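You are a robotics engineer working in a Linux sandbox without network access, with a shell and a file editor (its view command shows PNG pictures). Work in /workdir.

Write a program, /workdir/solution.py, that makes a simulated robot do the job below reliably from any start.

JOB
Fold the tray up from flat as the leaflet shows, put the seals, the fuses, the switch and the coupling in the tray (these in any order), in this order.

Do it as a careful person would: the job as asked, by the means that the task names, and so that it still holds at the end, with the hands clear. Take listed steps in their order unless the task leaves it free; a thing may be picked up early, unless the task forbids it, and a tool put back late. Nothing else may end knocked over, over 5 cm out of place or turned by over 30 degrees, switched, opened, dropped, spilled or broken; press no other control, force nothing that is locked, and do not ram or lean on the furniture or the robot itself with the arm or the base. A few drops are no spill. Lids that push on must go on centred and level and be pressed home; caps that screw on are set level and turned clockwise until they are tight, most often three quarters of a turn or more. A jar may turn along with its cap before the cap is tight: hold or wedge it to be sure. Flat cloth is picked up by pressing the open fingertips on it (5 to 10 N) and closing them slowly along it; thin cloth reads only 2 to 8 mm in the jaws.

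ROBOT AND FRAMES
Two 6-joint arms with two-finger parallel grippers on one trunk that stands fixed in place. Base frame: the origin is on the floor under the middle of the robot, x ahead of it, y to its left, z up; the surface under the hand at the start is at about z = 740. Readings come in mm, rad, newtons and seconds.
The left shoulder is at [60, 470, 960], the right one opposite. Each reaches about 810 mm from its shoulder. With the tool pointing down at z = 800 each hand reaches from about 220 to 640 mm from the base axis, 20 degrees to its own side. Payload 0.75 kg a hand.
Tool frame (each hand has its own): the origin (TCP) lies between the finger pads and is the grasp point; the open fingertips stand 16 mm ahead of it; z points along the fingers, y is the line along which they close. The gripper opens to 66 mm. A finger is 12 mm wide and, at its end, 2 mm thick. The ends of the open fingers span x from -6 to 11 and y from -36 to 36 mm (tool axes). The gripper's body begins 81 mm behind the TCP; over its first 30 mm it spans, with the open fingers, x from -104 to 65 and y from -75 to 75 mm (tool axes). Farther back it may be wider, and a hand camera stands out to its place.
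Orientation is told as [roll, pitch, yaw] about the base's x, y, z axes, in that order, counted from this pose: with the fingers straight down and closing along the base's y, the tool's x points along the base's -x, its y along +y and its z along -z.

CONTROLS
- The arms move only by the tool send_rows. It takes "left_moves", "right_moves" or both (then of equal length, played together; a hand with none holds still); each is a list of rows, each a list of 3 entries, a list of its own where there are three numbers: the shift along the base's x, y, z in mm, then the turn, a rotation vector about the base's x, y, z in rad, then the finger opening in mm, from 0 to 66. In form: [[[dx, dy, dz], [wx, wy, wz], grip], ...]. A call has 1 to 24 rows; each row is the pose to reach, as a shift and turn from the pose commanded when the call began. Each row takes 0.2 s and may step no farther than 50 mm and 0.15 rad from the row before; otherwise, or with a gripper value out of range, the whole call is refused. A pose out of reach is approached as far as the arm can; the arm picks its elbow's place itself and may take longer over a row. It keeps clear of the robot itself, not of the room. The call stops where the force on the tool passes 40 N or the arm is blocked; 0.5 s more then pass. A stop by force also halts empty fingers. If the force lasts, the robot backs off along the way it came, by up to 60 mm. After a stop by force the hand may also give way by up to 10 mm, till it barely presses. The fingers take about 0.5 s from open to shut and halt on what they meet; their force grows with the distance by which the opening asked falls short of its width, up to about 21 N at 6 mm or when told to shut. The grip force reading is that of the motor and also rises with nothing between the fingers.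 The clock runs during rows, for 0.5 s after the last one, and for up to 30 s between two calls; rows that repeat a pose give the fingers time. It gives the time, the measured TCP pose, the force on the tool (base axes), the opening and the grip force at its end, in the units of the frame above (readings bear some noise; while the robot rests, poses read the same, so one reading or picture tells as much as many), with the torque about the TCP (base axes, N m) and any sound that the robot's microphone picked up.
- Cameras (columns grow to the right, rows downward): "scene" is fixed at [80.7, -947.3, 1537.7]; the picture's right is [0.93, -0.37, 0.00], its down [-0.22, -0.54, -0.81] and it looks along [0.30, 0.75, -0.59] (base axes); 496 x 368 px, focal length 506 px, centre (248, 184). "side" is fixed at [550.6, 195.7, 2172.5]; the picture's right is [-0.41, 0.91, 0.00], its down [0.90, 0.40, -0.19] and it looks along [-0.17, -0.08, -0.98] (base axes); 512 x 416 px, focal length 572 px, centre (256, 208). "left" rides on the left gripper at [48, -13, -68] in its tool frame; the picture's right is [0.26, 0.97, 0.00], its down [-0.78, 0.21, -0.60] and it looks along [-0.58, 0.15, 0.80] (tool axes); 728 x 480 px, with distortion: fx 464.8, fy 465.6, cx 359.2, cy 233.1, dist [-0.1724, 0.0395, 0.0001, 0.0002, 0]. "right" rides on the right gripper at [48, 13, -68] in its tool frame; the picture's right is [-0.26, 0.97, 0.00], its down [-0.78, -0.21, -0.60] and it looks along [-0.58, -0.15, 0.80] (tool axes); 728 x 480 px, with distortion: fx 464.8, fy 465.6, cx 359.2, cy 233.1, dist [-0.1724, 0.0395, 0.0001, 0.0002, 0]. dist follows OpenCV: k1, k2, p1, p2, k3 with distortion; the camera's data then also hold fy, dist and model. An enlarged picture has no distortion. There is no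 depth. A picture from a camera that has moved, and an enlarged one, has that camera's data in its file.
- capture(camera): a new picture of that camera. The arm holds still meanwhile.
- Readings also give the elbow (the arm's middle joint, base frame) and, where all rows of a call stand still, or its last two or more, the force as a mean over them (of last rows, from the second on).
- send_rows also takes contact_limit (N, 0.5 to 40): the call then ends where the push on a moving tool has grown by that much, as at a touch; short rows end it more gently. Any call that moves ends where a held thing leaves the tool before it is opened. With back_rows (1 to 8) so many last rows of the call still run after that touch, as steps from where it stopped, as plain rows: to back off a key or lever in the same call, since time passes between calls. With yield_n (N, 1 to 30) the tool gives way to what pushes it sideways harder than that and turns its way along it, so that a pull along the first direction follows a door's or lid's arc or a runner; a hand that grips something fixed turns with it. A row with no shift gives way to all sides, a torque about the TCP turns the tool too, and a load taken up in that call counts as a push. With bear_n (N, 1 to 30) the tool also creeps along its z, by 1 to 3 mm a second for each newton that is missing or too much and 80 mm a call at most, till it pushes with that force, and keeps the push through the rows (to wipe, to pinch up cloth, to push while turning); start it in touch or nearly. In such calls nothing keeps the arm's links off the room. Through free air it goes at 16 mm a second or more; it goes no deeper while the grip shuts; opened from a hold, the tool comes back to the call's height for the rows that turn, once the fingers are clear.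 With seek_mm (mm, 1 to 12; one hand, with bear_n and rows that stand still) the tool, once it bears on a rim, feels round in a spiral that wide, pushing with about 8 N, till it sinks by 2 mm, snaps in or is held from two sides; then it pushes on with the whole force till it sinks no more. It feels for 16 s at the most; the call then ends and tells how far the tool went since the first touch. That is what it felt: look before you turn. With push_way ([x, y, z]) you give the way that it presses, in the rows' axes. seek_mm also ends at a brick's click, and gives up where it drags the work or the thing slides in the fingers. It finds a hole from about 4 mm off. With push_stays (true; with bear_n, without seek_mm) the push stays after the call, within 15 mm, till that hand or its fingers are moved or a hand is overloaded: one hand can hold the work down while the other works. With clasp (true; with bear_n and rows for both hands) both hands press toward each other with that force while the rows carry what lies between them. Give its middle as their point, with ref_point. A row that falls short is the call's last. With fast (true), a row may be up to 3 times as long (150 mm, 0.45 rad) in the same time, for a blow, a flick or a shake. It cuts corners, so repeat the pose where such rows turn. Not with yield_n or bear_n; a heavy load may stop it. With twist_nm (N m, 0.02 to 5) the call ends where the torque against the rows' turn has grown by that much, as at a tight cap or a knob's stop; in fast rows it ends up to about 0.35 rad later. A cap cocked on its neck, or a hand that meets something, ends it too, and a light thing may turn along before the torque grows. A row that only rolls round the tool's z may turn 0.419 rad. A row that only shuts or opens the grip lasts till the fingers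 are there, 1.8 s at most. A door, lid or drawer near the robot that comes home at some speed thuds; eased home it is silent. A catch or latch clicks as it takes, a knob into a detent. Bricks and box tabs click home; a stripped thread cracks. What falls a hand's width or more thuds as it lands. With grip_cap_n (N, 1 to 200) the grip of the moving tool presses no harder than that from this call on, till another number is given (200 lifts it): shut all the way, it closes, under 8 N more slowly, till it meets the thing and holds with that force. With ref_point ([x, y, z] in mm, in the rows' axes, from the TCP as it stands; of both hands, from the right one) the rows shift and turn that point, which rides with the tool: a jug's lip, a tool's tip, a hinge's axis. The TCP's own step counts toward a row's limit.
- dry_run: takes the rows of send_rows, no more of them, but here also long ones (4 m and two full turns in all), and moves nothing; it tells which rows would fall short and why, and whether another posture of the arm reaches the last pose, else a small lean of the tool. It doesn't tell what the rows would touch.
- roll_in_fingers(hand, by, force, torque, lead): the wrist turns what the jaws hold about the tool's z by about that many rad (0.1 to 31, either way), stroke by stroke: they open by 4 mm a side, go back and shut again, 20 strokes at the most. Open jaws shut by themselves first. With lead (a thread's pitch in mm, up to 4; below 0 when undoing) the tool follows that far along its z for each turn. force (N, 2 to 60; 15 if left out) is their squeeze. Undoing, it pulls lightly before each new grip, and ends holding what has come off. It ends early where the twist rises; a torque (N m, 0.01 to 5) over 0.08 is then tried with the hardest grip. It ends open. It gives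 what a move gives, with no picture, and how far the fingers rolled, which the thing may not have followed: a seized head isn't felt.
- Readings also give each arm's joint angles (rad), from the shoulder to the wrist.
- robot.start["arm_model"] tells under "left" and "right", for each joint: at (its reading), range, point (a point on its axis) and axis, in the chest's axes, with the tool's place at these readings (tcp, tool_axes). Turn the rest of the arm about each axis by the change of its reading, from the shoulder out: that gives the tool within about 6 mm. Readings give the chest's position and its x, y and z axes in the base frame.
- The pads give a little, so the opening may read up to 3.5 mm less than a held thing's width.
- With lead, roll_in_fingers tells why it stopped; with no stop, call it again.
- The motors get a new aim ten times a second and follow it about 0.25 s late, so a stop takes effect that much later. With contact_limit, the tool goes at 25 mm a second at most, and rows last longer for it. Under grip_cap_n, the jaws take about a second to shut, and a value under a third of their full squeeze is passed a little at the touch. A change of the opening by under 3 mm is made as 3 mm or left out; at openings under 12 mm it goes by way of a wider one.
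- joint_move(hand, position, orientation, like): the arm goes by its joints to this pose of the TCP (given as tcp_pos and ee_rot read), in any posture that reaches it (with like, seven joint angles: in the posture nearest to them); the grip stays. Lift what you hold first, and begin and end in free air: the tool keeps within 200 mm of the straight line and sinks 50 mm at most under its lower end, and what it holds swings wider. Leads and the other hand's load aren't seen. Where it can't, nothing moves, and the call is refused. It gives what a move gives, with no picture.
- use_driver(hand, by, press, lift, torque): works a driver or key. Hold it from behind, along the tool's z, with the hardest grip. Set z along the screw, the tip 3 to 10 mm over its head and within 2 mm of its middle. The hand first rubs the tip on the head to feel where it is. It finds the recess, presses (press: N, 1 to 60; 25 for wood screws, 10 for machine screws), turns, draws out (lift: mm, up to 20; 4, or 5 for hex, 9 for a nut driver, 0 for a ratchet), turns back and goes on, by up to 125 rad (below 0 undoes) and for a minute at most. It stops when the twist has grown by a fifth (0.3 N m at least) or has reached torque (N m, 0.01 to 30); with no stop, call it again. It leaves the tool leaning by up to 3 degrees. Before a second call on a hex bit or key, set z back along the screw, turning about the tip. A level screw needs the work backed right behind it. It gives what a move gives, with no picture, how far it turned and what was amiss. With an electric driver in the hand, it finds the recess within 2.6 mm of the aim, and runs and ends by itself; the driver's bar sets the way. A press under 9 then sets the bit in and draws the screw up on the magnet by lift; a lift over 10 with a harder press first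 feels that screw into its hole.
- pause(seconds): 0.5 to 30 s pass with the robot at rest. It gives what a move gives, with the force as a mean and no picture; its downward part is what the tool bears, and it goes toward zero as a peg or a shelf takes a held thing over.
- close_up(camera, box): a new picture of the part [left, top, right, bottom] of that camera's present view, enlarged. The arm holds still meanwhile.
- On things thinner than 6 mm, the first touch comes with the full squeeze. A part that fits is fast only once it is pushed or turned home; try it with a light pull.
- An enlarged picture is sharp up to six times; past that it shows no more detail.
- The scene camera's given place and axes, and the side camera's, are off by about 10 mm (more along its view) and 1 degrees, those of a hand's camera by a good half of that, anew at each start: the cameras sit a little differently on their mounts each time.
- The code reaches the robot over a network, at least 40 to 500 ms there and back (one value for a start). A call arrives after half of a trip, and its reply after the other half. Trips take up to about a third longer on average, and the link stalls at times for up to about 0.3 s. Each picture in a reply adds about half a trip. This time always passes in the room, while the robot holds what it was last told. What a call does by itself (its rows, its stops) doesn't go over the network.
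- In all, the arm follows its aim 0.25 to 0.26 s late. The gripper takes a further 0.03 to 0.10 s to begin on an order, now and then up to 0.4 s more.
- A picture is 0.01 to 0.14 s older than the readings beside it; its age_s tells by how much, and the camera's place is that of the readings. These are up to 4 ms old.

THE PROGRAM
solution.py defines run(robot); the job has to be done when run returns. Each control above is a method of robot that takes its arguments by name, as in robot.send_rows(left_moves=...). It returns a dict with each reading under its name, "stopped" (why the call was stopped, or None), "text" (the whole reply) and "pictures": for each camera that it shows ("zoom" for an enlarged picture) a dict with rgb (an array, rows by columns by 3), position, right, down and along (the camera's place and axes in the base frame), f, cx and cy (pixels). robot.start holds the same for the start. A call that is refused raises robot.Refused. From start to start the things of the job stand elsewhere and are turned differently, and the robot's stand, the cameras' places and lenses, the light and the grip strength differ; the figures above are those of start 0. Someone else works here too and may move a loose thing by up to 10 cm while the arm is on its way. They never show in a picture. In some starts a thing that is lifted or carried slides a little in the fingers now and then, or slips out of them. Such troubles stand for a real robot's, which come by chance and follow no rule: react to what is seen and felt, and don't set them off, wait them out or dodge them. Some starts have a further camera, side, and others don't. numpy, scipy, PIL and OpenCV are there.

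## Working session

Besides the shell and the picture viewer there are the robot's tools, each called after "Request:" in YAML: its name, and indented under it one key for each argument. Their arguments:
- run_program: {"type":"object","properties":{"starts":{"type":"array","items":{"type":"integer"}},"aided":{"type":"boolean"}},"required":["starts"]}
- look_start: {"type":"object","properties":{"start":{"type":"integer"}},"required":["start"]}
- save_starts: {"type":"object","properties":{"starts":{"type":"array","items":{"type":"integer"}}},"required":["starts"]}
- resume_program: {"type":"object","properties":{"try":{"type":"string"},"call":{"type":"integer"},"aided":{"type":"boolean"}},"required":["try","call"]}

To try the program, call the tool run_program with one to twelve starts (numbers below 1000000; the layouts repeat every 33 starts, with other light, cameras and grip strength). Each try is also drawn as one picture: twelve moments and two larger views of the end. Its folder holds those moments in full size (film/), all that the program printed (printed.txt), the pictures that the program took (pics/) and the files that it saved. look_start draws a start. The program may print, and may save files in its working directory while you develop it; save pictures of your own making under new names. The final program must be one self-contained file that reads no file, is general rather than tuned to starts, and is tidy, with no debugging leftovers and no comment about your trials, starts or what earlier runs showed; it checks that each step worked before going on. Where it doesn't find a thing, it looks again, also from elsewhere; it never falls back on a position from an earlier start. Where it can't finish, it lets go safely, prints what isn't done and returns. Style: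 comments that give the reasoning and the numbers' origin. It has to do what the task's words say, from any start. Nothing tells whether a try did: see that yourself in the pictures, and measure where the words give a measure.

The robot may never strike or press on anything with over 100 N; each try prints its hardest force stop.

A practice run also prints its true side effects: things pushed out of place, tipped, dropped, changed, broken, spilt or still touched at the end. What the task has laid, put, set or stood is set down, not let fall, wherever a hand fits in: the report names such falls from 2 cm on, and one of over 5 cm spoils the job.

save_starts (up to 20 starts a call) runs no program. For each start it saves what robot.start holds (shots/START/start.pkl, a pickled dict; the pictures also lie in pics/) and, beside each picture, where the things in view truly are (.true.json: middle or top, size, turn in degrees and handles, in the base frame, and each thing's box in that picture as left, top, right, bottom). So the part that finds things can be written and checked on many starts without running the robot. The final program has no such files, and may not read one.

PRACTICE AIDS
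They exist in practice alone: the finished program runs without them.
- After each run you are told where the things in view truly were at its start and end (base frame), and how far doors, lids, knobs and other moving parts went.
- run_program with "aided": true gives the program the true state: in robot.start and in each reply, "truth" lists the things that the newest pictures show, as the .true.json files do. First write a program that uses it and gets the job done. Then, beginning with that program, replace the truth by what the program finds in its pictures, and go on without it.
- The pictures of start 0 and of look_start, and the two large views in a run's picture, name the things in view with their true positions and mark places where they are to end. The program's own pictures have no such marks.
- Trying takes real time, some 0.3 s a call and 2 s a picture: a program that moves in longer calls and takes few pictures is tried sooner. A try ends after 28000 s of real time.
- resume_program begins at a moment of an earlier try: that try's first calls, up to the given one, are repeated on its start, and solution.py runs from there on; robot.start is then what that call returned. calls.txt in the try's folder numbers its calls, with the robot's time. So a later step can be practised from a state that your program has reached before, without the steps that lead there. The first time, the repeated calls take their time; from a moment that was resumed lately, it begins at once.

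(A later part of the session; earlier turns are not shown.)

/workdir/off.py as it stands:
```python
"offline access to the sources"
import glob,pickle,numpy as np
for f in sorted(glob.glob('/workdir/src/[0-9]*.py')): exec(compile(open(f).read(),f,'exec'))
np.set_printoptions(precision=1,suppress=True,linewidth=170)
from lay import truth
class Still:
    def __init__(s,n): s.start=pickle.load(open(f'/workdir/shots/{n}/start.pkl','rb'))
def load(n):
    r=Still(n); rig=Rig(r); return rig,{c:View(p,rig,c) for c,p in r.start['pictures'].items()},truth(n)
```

View /workdir/my/a.png

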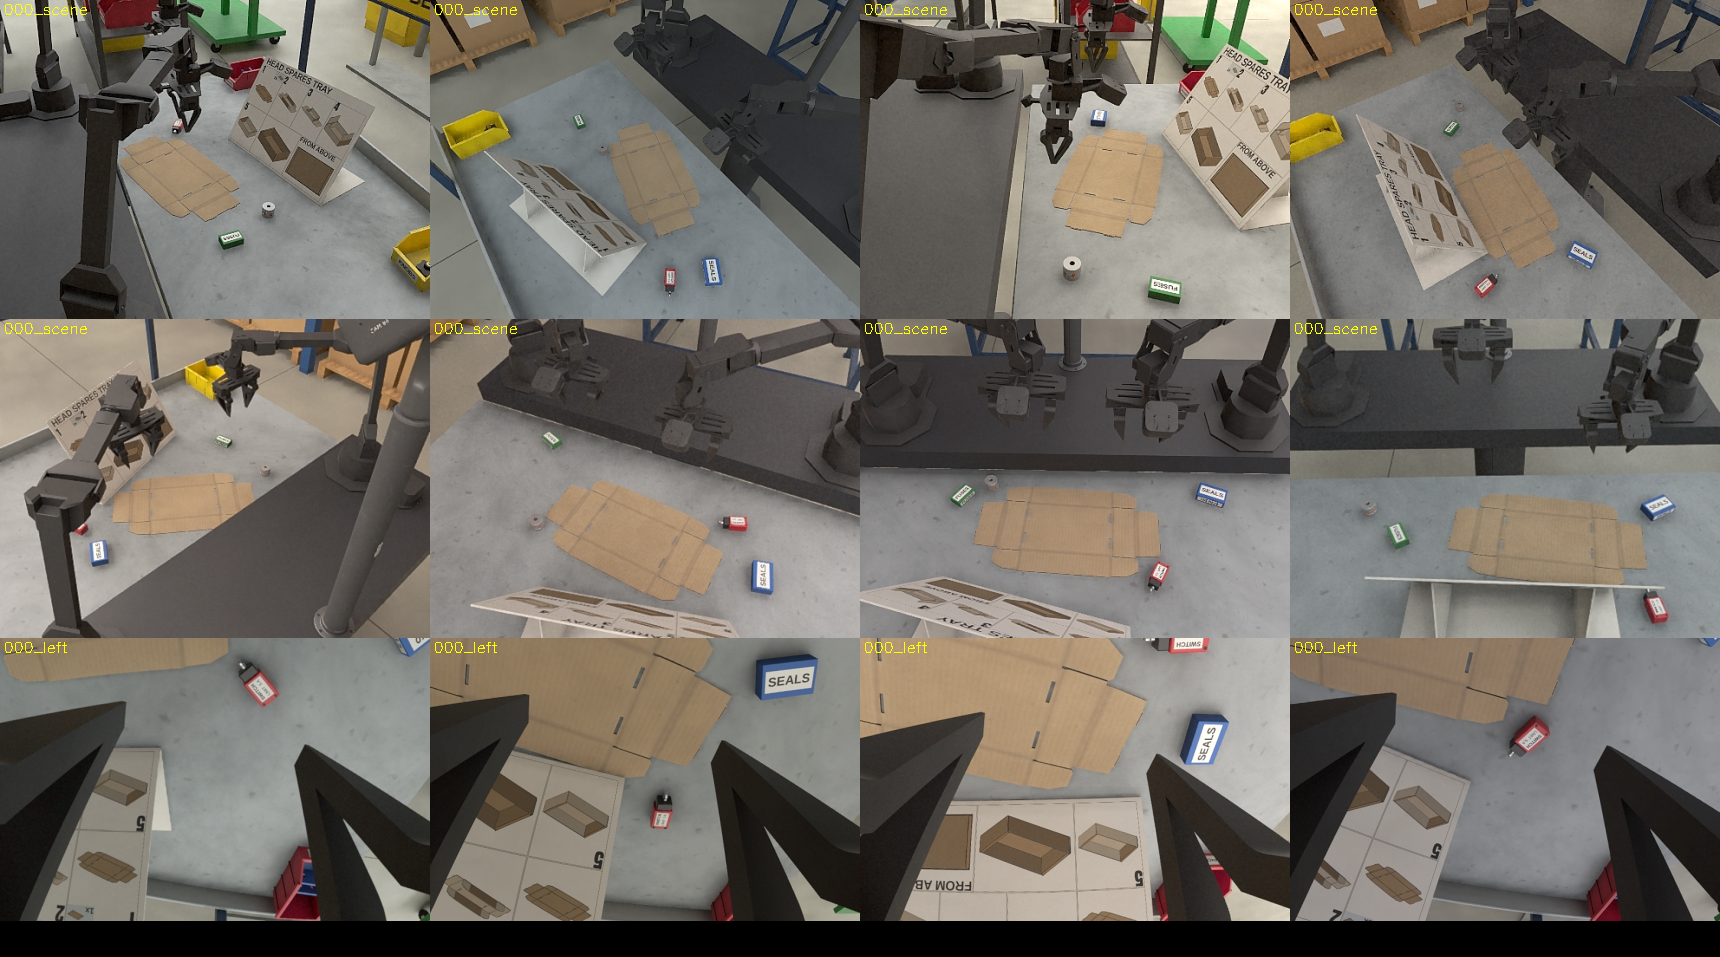

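```bash
cd /workdir && cat lay.py | head -20; ls *.pkl *.json *.npy 2>/dev/null; cat a8.py | head -30; cat f2.py; python3 - <<'EOF'
import json,glob,numpy as np
names=set(); D={}
for s in range(33):
    T={}
    for f in glob.glob(f'shots/{s}/pics/*.true.json'):
        for t in json.load(open(f))['things']: T[t['name']]=t; names.add(t['name'])
    D[s]=T
print([n for n in names if not n.startswith('tray ')])
for n in('tray','seals','switch','fuses','coupling'):
    a=np.array([D[s][n]['centre'][:2] for s in D if n in D[s]]); print(n,len(a),a.min(0),a.max(0))
import pickle; pickle.dump(D,open('truth33.pkl','wb'))
EOF
```

```text
import json,glob,numpy as np,pickle
def truth(s):
    T={}
    for f in glob.glob(f'/workdir/shots/{s}/pics/*.true.json'):
        for t in json.load(open(f))['things']: T[t['name']]=t
    return T
if __name__=='__main__':
  names=set()
  for s in range(33):
    T=truth(s); names|=set(T)
    st=pickle.load(open(f'shots/{s}/start.pkl','rb'))
    f=lambda n:('%4d %4d %4d'%(*T[n]['centre'][:2],(T[n]['yaw']+(90 if n=='tray' else 0)+90)%180-90) if n in T else ' '*14)
    print('%2d'%s,'S' if 'side' in st['pictures'] else '-',' | '.join(f(n) for n in('tray','seals','switch','fuses','coupling')))
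  print([n for n in names if not n.startswith('tray')])
import pickle,json,numpy as np,cv2
exec(open('src/10_math.py').read()); exec(open('src/20_arm.py').read()); exec(open('src/40_vision.py').read())
np.set_printoptions(precision=1,suppress=True,linewidth=170)
d=pickle.load(open('runs/009_start28/cal.ck','rb')); e=d['arms'][0]['errors']
j=json.load(open('runs/016_start28/pics/044_left.json')); print(j)
im=cv2.imread('runs/016_start28/pics/044_left.png')
M=np.array([[.26,.97,0],[-.78,.21,-.6],[-.58,.15,.8]]).T; M=Rotation.from_matrix(M).as_matrix()
v=View.__new__(View); v.data=j; v.place=vec(48,-13,-84)+e[6:9]; v.axes=turn(e[9:12])@M
g=61.2
for z in (0,-10,-20,-30,-40,-50):
    for s in(1,-1):
        P=np.array([[x,s*g/2,z] for x in np.arange(-30,31,5)]); uv=v.pixels(P)
        for (u,w),p in zip(uv,P): cv2.circle(im,(int(u),int(w)),2,(0,255,255) if p[0]==0 else (0,0,255) if p[0]%10==0 else (255,200,0),-1)
cv2.imwrite('my/a.png',cv2.resize((255*(im/255.)**.6).astype(np.uint8),None,fx=1.6,fy=1.6))
from off import *
ANG=-rad(vec(-75,-45,-15,8,22))
def corners(s,g):
    x0,x1,th,dz,dy=g; return np.array([(x0,s*(33+dy),dz),(x1,s*(33+dy),dz),(x1,s*(33+dy+th),dz)])
def proj(v,P,e):
    return v.pixels(P,v.mount[0]+e[:3],turn(e[3:])@v.mount[1])
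def measure(v):
    light=cv2.GaussianBlur(v.rgb.astype(np.float32).mean(-1),(0,0),.7); th=.5*np.percentile(light,70)
    m=cv2.morphologyEx((light<th).astype(np.uint8),cv2.MORPH_OPEN,np.ones((3,3))); n,lab=cv2.connectedComponents(m); out=[]
    for s in(1,-1):
        a,b=proj(v,vec((-4,33*s,0),(8,33*s,0)),np.zeros(6)); t=unit(b-a); nn=vec(t[1],-t[0]); nn*=-np.sign(nn[0])*s
        ys,xs=np.nonzero(m); side=(xs>364)==(s>0); l=np.bincount(lab[ys,xs][side]).argmax(); P=np.argwhere(lab==l)[:,::-1]+.5
        P=P[norm(P-(a+b)/2,axis=1)<110]
        D=np.cos(ANG)[:,None]*nn+np.sin(ANG)[:,None]*t; out.append((s,D,(P@D.T).max(0) if len(P) else np.zeros(5)))
    return out
def res(v,M,e,g): return np.concatenate([(proj(v,corners(s,g),e)@D.T).max(0)-h for s,D,h in M])
SZ=vec(6,6,6,.012,.012,.012)
def one(v,M,g): return least_squares(lambda x:np.r_[res(v,M,x*SZ,g)/.6,x],np.zeros(6))
if __name__=='__main__':
  D=[]
  for n in range(33):
    rig,V,T=load(n)
    for c in('left','right'): D.append((n,c,V[c],measure(V[c])))
  g=vec(-2,10,2,0,0)
  for it in range(2):
    F=[one(v,M,g) for n,c,v,M in D]; r=np.array([np.sqrt(np.mean(f.fun[:10]**2))*.6 for f in F]); good=[d for d,x in zip(D,r) if x<np.median(r)*1.8]; print(len(good),np.sort(r).round(1))
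    X0=[f.x for f,x in zip(F,r) if x<np.median(r)*1.8]
    from scipy.sparse import lil_matrix
    S=lil_matrix((16*len(good),5+6*len(good))); S[:,:5]=1
    for i in range(len(good)): S[16*i:16*i+16,5+6*i:11+6*i]=1
    f=least_squares(lambda x:np.concatenate([np.r_[res(v,M,x[5+6*i:11+6*i]*SZ,np.r_[x[:4],0])/.6,x[5+6*i:11+6*i]] for i,(n,c,v,M) in enumerate(good)]),np.r_[g,np.ravel(X0)],jac_sparsity=S,max_nfev=40)
    g=np.r_[f.x[:4],0]; E=f.x[5:].reshape(-1,6); print(g.round(2),'mean',(E.mean(0)*10),'std',(E.std(0)*10),'res',f.fun.reshape(-1,16)[:,:10].mean(0)*.6,f.fun.reshape(-1,16)[:,:10].std(0)*.6)
  for (n,c,v,M),e in zip(good,E):
    if n in(1,28): print(n,c,e)
['coupling', 'switch', 'tray', 'seals', 'fuses']
tray 33 [ 284. -146.] [509. 129.]
seals 33 [235. 100.] [632. 489.]
switch 33 [218.  65.] [642. 448.]
fuses 33 [ 224. -468.] [ 623. -128.]
coupling 33 [ 213. -505.] [664. -32.]
```

```bash
cd /workdir && cat off.py; cat > c1.py <<'EOF'
from off import *
import sys
tiles=[]
for n in list(range(33)):
    rig,V,T=load(n)
    for c in('right',):
        v=V[c]; f=glob.glob(f'shots/{n}/pics/*{c}.true.json')[0]
        th={t['name']:t for t in json.load(open(f))['things']}
        if 'coupling' in th:
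            b=th['coupling']['box']; u,w=(b[0]+b[2])//2,(b[1]+b[3])//2
            t=cv2.getRectSubPix(v.rgb,(110,110),(u,w)); tiles.append(cv2.resize(t,(220,220),interpolation=cv2.INTER_CUBIC))
tiles=tiles[:16]
while len(tiles)%8: tiles.append(tiles[0]*0)
im=np.vstack([np.hstack(tiles[i:i+8]) for i in range(0,len(tiles),8)])
f=im.astype(float); w=(f[...,0]-f[...,2])/f.sum(-1)*3
cv2.imwrite('my/a.png',np.vstack([im[...,::-1],np.dstack([np.clip(128+400*w,0,255)]*3)]))
EOF
python3 c1.py
```

```text
"offline access to the sources"
import glob,pickle,numpy as np
for f in sorted(glob.glob('/workdir/src/[0-9]*.py')): exec(compile(open(f).read(),f,'exec'))
np.set_printoptions(precision=1,suppress=True,linewidth=170)
from lay import truth
class Still:
    def __init__(s,n): s.start=pickle.load(open(f'/workdir/shots/{n}/start.pkl','rb'))
def load(n):
    r=Still(n); rig=Rig(r); return rig,{c:View(p,rig,c) for c,p in r.start['pictures'].items()},truth(n)Traceback (most recent call last):
  File "/workdir/c1.py", line 8, in <module>
    th={t['name']:t for t in json.load(open(f))['things']}
                             ^^^^
NameError: name 'json' is not defined. Did you forget to import 'json'?
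```

View /workdir/my/a.png

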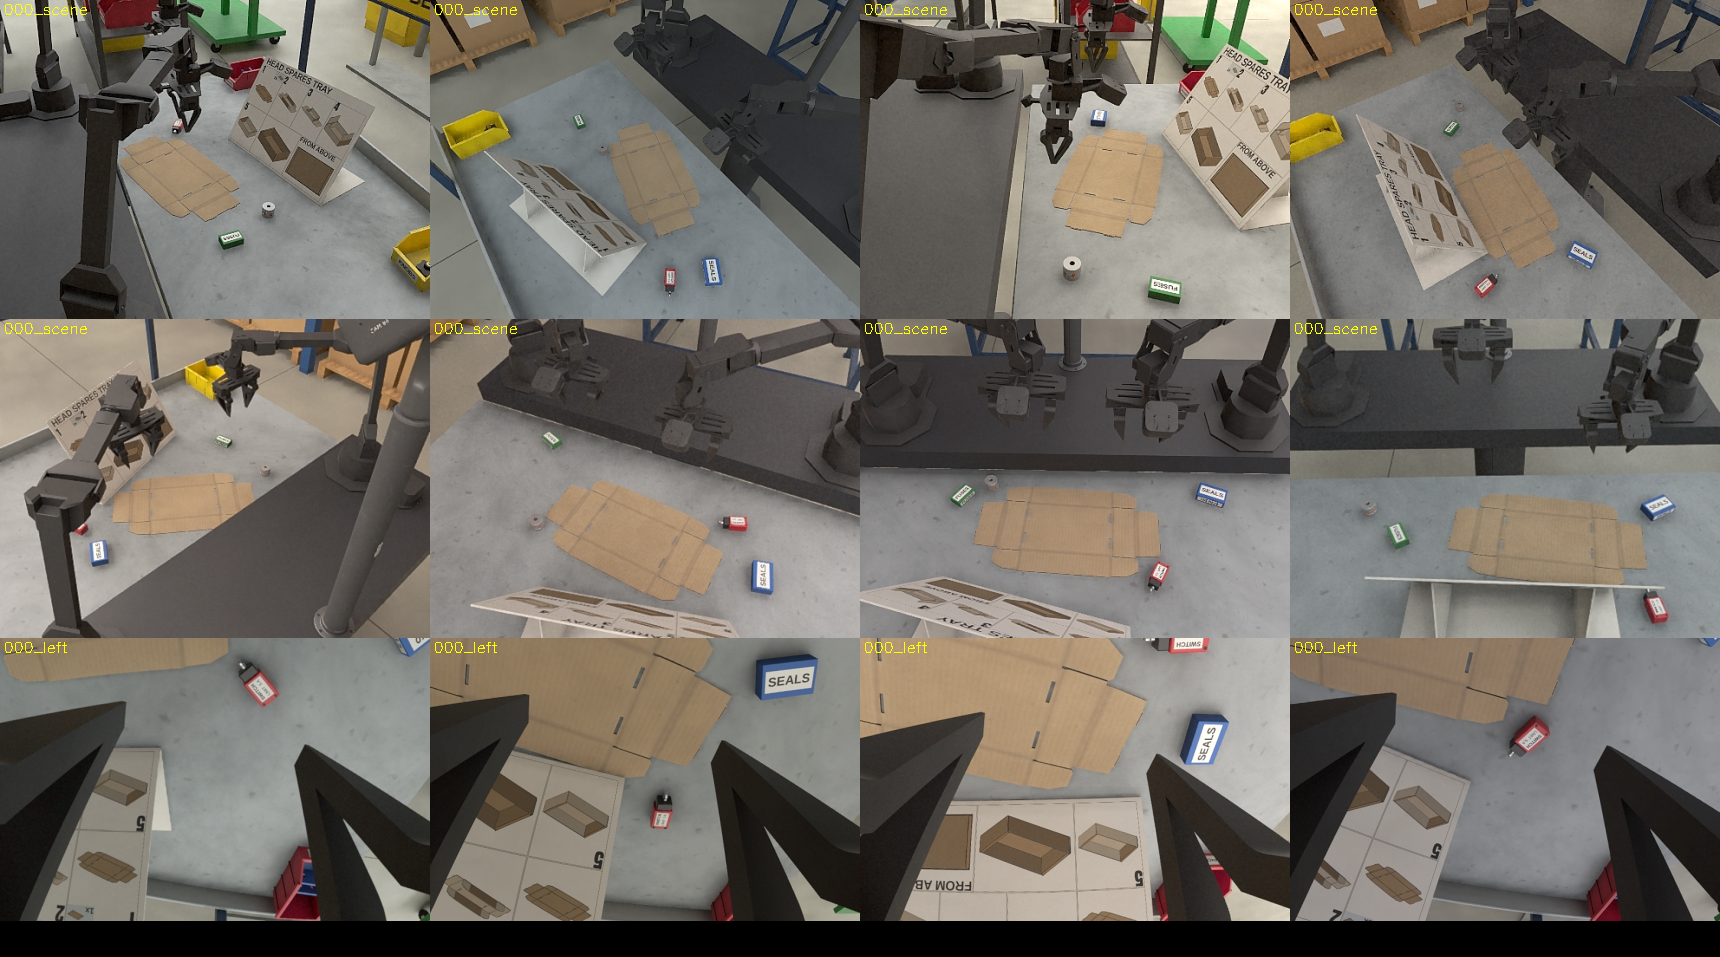

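```bash
cd /workdir && sed -i 's/^import glob,pickle,numpy as np/import glob,json,pickle,numpy as np/' off.py && python3 c1.py && echo ok
```

```text
Traceback (most recent call last):
  File "/workdir/c1.py", line 10, in <module>
    b=th['coupling']['box']; u,w=(b[0]+b[2])//2,(b[1]+b[3])//2
      ~~~~~~~~~~~~~~^^^^^^^
KeyError: 'box'
```

View /workdir/my/a.png

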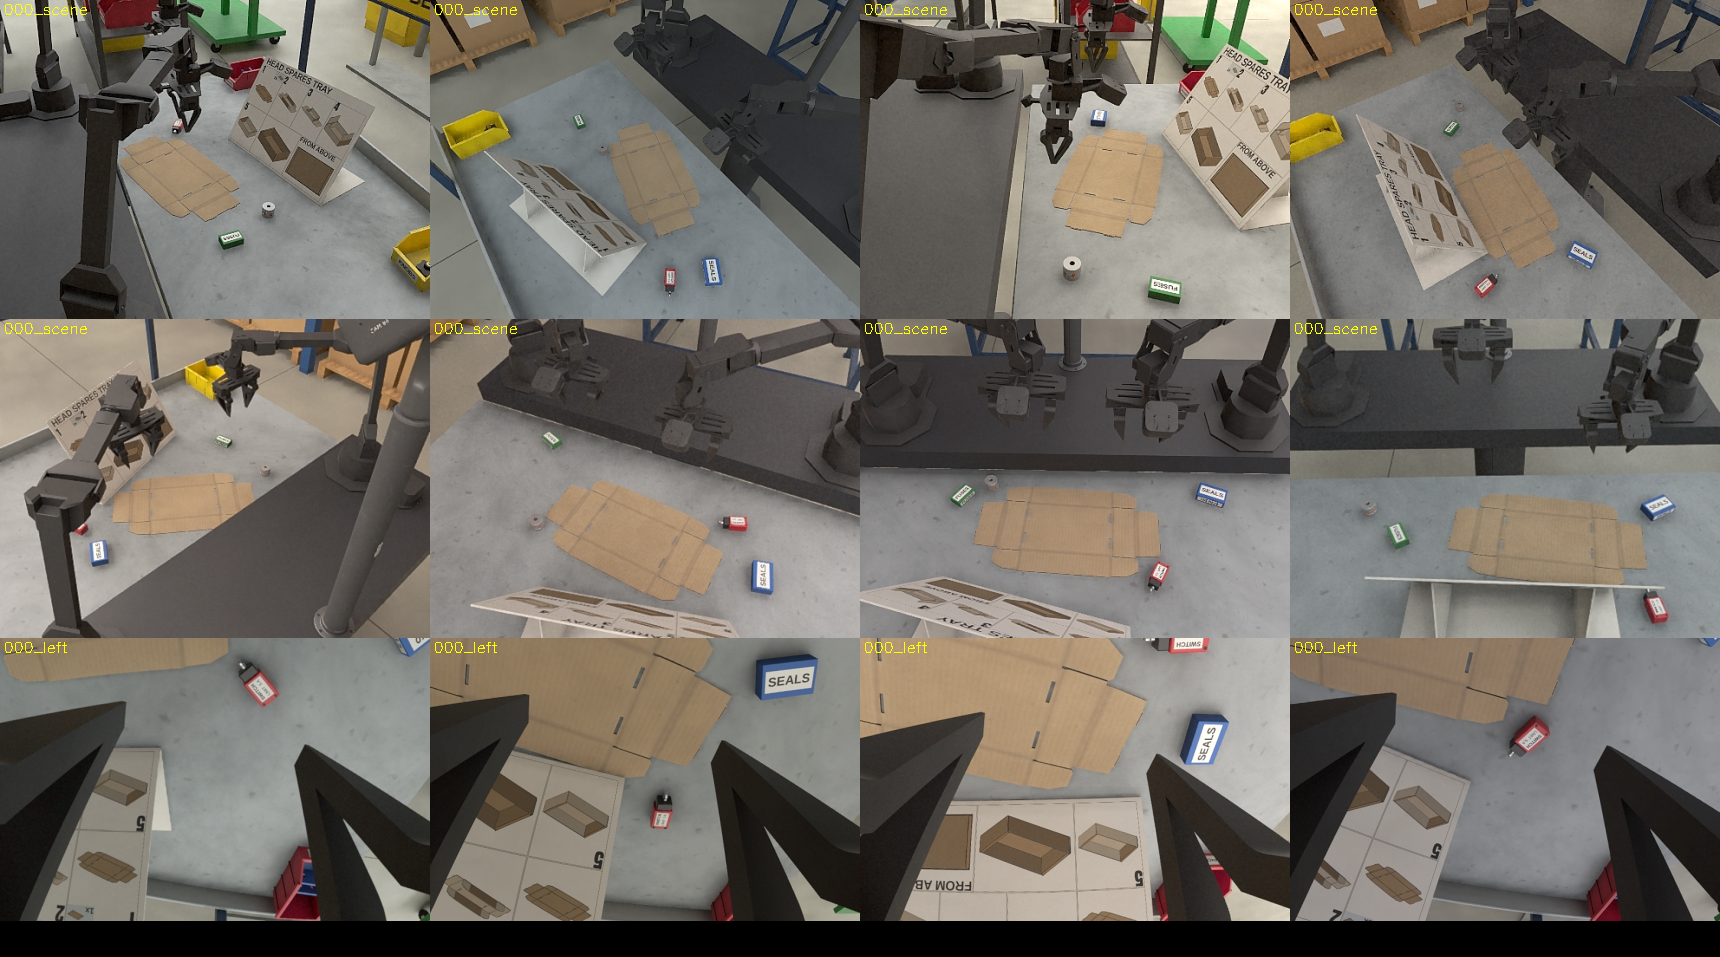

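```bash
cd /workdir && sed -i "s/if 'coupling' in th:/if 'box' in th.get('coupling',{}):/" c1.py && python3 c1.py && echo ok
```

```text
ok[ WARN:0@0.530] global loadsave.cpp:1063 imwrite_ Unsupported depth image for selected encoder is fallbacked to CV_8U.
```

View /workdir/my/a.png

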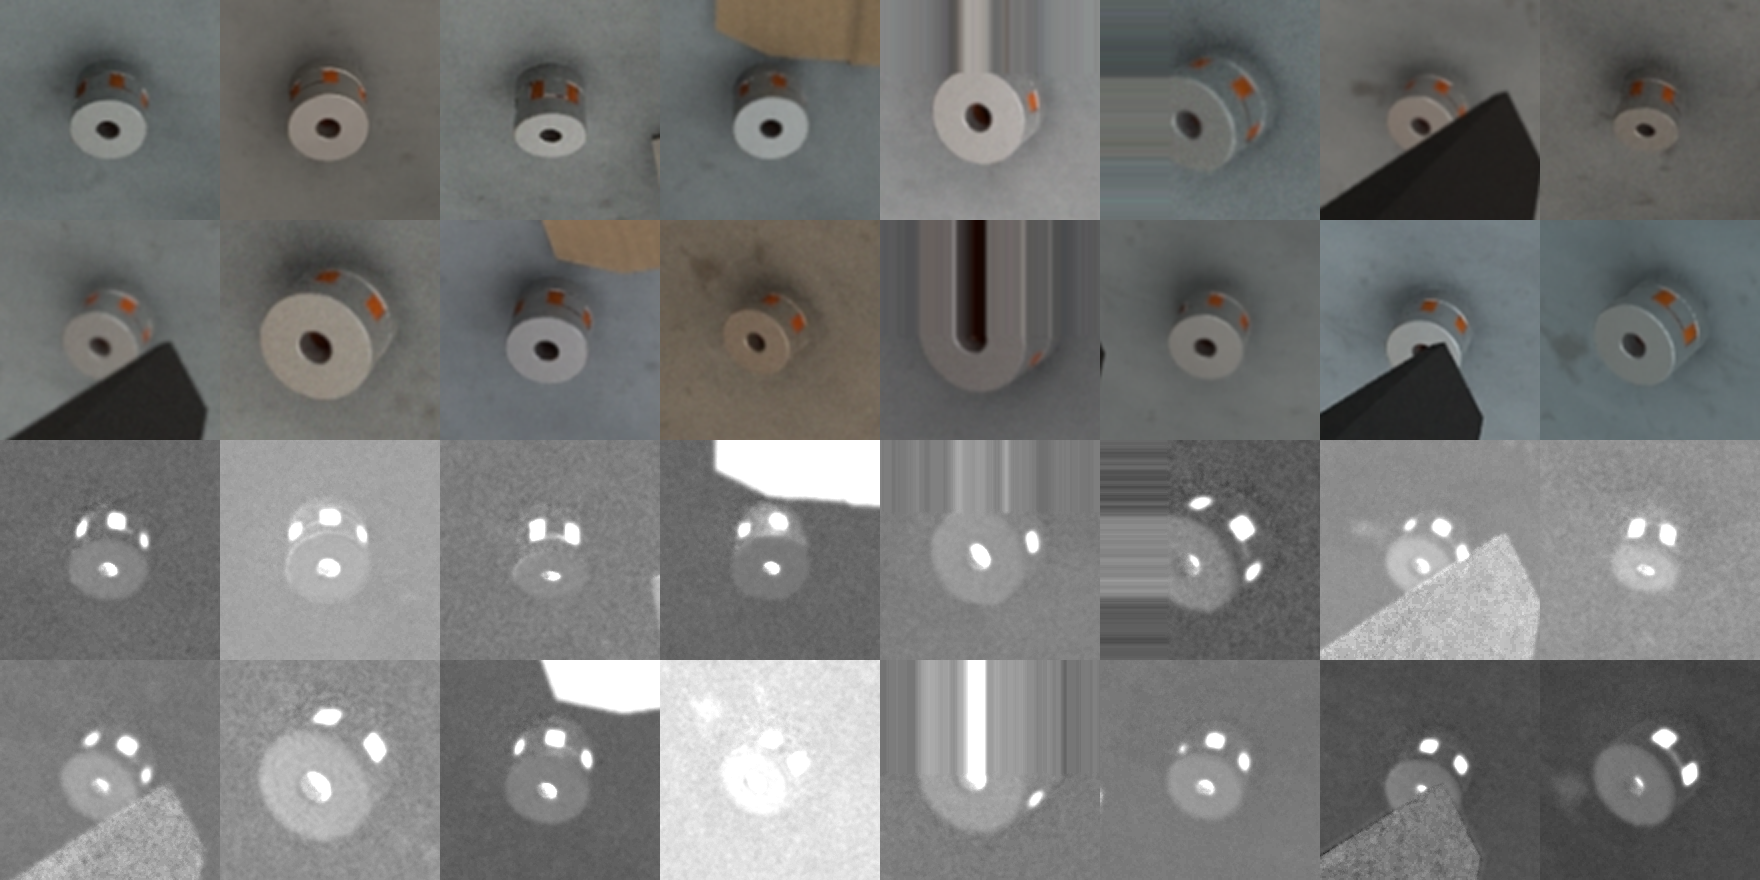

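```bash
cd /workdir && cp -r src src_ctx5 && (timeout 500 python3 f2.py | tail -7) && cat > c2.py <<'EOF'
from off import *
tiles=[]; S={}
for n in list(range(33)):
    rig,V,T=load(n)
    for c in('left','right'):
        v=V[c]; f=glob.glob(f'shots/{n}/pics/*{c}.true.json')[0]
        th={t['name']:t for t in json.load(open(f))['things']}
        rgb=cv2.GaussianBlur(v.rgb.astype(np.float32),(0,0),1); px=rgb[::4,::4].reshape(-1,3); l=px.mean(1); px=px[l>.6*np.percentile(l,80)]
        w=(px[:,0]-px[:,2])/px.sum(1); lo,hi=np.percentile(w,(8,25)); white=np.median(px[(w>lo)&(w<hi)],0)
        for k in('seals','switch','fuses','coupling'):
          if 'box' in th.get(k,{}):
            b=th[k]['box']
            if min(b)<5 or b[2]>720 or b[3]>470: continue
            u,w=(b[0]+b[2])//2,(b[1]+b[3])//2
            t=cv2.getRectSubPix(rgb/white,(130,130),(u,w)); S.setdefault(k,[]).append(t)
for k in S:
    out=[]
    for t in S[k]:
        p=t.reshape(-1,3); ch=p/(p.sum(1,keepdims=True)+.1); i={'seals':2,'switch':0,'fuses':1,'coupling':0}[k]
        sel=np.argsort(-ch[:,i])[:(400 if k!='coupling' else 25)]; out.append(np.median(p[sel],0))
    out=np.array(out); print(k,len(out),(np.percentile(out,(5,50,95),axis=0)*100).round().tolist(),(np.percentile(out/out.sum(1,keepdims=True),(5,50,95),axis=0)*100).round().tolist())
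im=np.vstack([np.hstack([cv2.resize(t,(210,210)) for t in S[k][:8]]) for k in('seals','switch','fuses')])
cv2.imwrite('my/a.png',np.clip(im[...,::-1]*150,0,255).astype(np.uint8))
EOF
python3 c2.py
```

```text
[-1.3  9.1  2.   0.3  0. ] mean [ 0.   0.6 -0.   0.1 -0.  -0.4] std [ 8.2  6.  10.9  2.7  2.1  4. ] res [-0.2  0.2  0.  -0.1  0.  -0.2  0.3 -0.1 -0.2  0.1] [0.4 0.1 0.5 0.4 0.8 0.4 0.3 0.4 0.4 0.7]
49 [ 0.3  0.3  0.3  0.3  0.3  0.3  0.3  0.3  0.3  0.3  0.3  0.3  0.3  0.3  0.3  0.3  0.3  0.3  0.3  0.3  0.4  0.4  0.4  0.4  0.4  0.4  0.4  0.4  0.4  0.4  0.4  0.4  0.4
  0.4  0.4  0.4  0.4  0.4  0.5  0.5  0.5  0.5  0.5  0.6  0.7  0.7  0.7  0.7  0.7  0.9  0.9  1.   1.1  1.1  1.2  3.5  4.1  4.1  4.7  5.4  5.7  6.3  8.5 11.1 11.9 13.8]
[-1.1  9.1  2.  -0.1  0. ] mean [-0.   0.1  0.   0.1 -0.3 -0.3] std [ 8.3  5.7 11.   2.5  1.4  4.1] res [-0.2  0.2 -0.  -0.2  0.  -0.2  0.3 -0.  -0.2  0.1] [0.3 0.1 0.4 0.4 0.7 0.3 0.2 0.4 0.3 0.5]
1 left [-1.5  0.2  2.9  0.3 -0.   0.1]
1 right [ 0.8  0.2 -0.5 -0.1  0.2 -0.3]
28 right [ 0.   0.8  0.3 -0.3  0.1 -0.4]
switch 25 [[25.0, 12.0, 10.0], [76.0, 18.0, 20.0], [106.0, 39.0, 40.0]] [[47.0, 15.0, 16.0], [63.0, 18.0, 19.0], [69.0, 31.0, 22.0]]
fuses 24 [[35.0, 64.0, 37.0], [44.0, 88.0, 47.0], [52.0, 93.0, 54.0]] [[23.0, 46.0, 26.0], [25.0, 49.0, 27.0], [27.0, 51.0, 28.0]]
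coupling 24 [[68.0, 33.0, 17.0], [94.0, 50.0, 25.0], [117.0, 59.0, 39.0]] [[52.0, 28.0, 12.0], [55.0, 29.0, 16.0], [60.0, 29.0, 19.0]]
seals 20 [[15.0, 26.0, 52.0], [43.0, 63.0, 106.0], [46.0, 68.0, 116.0]] [[16.0, 28.0, 49.0], [20.0, 29.0, 51.0], [21.0, 30.0, 55.0]]
```

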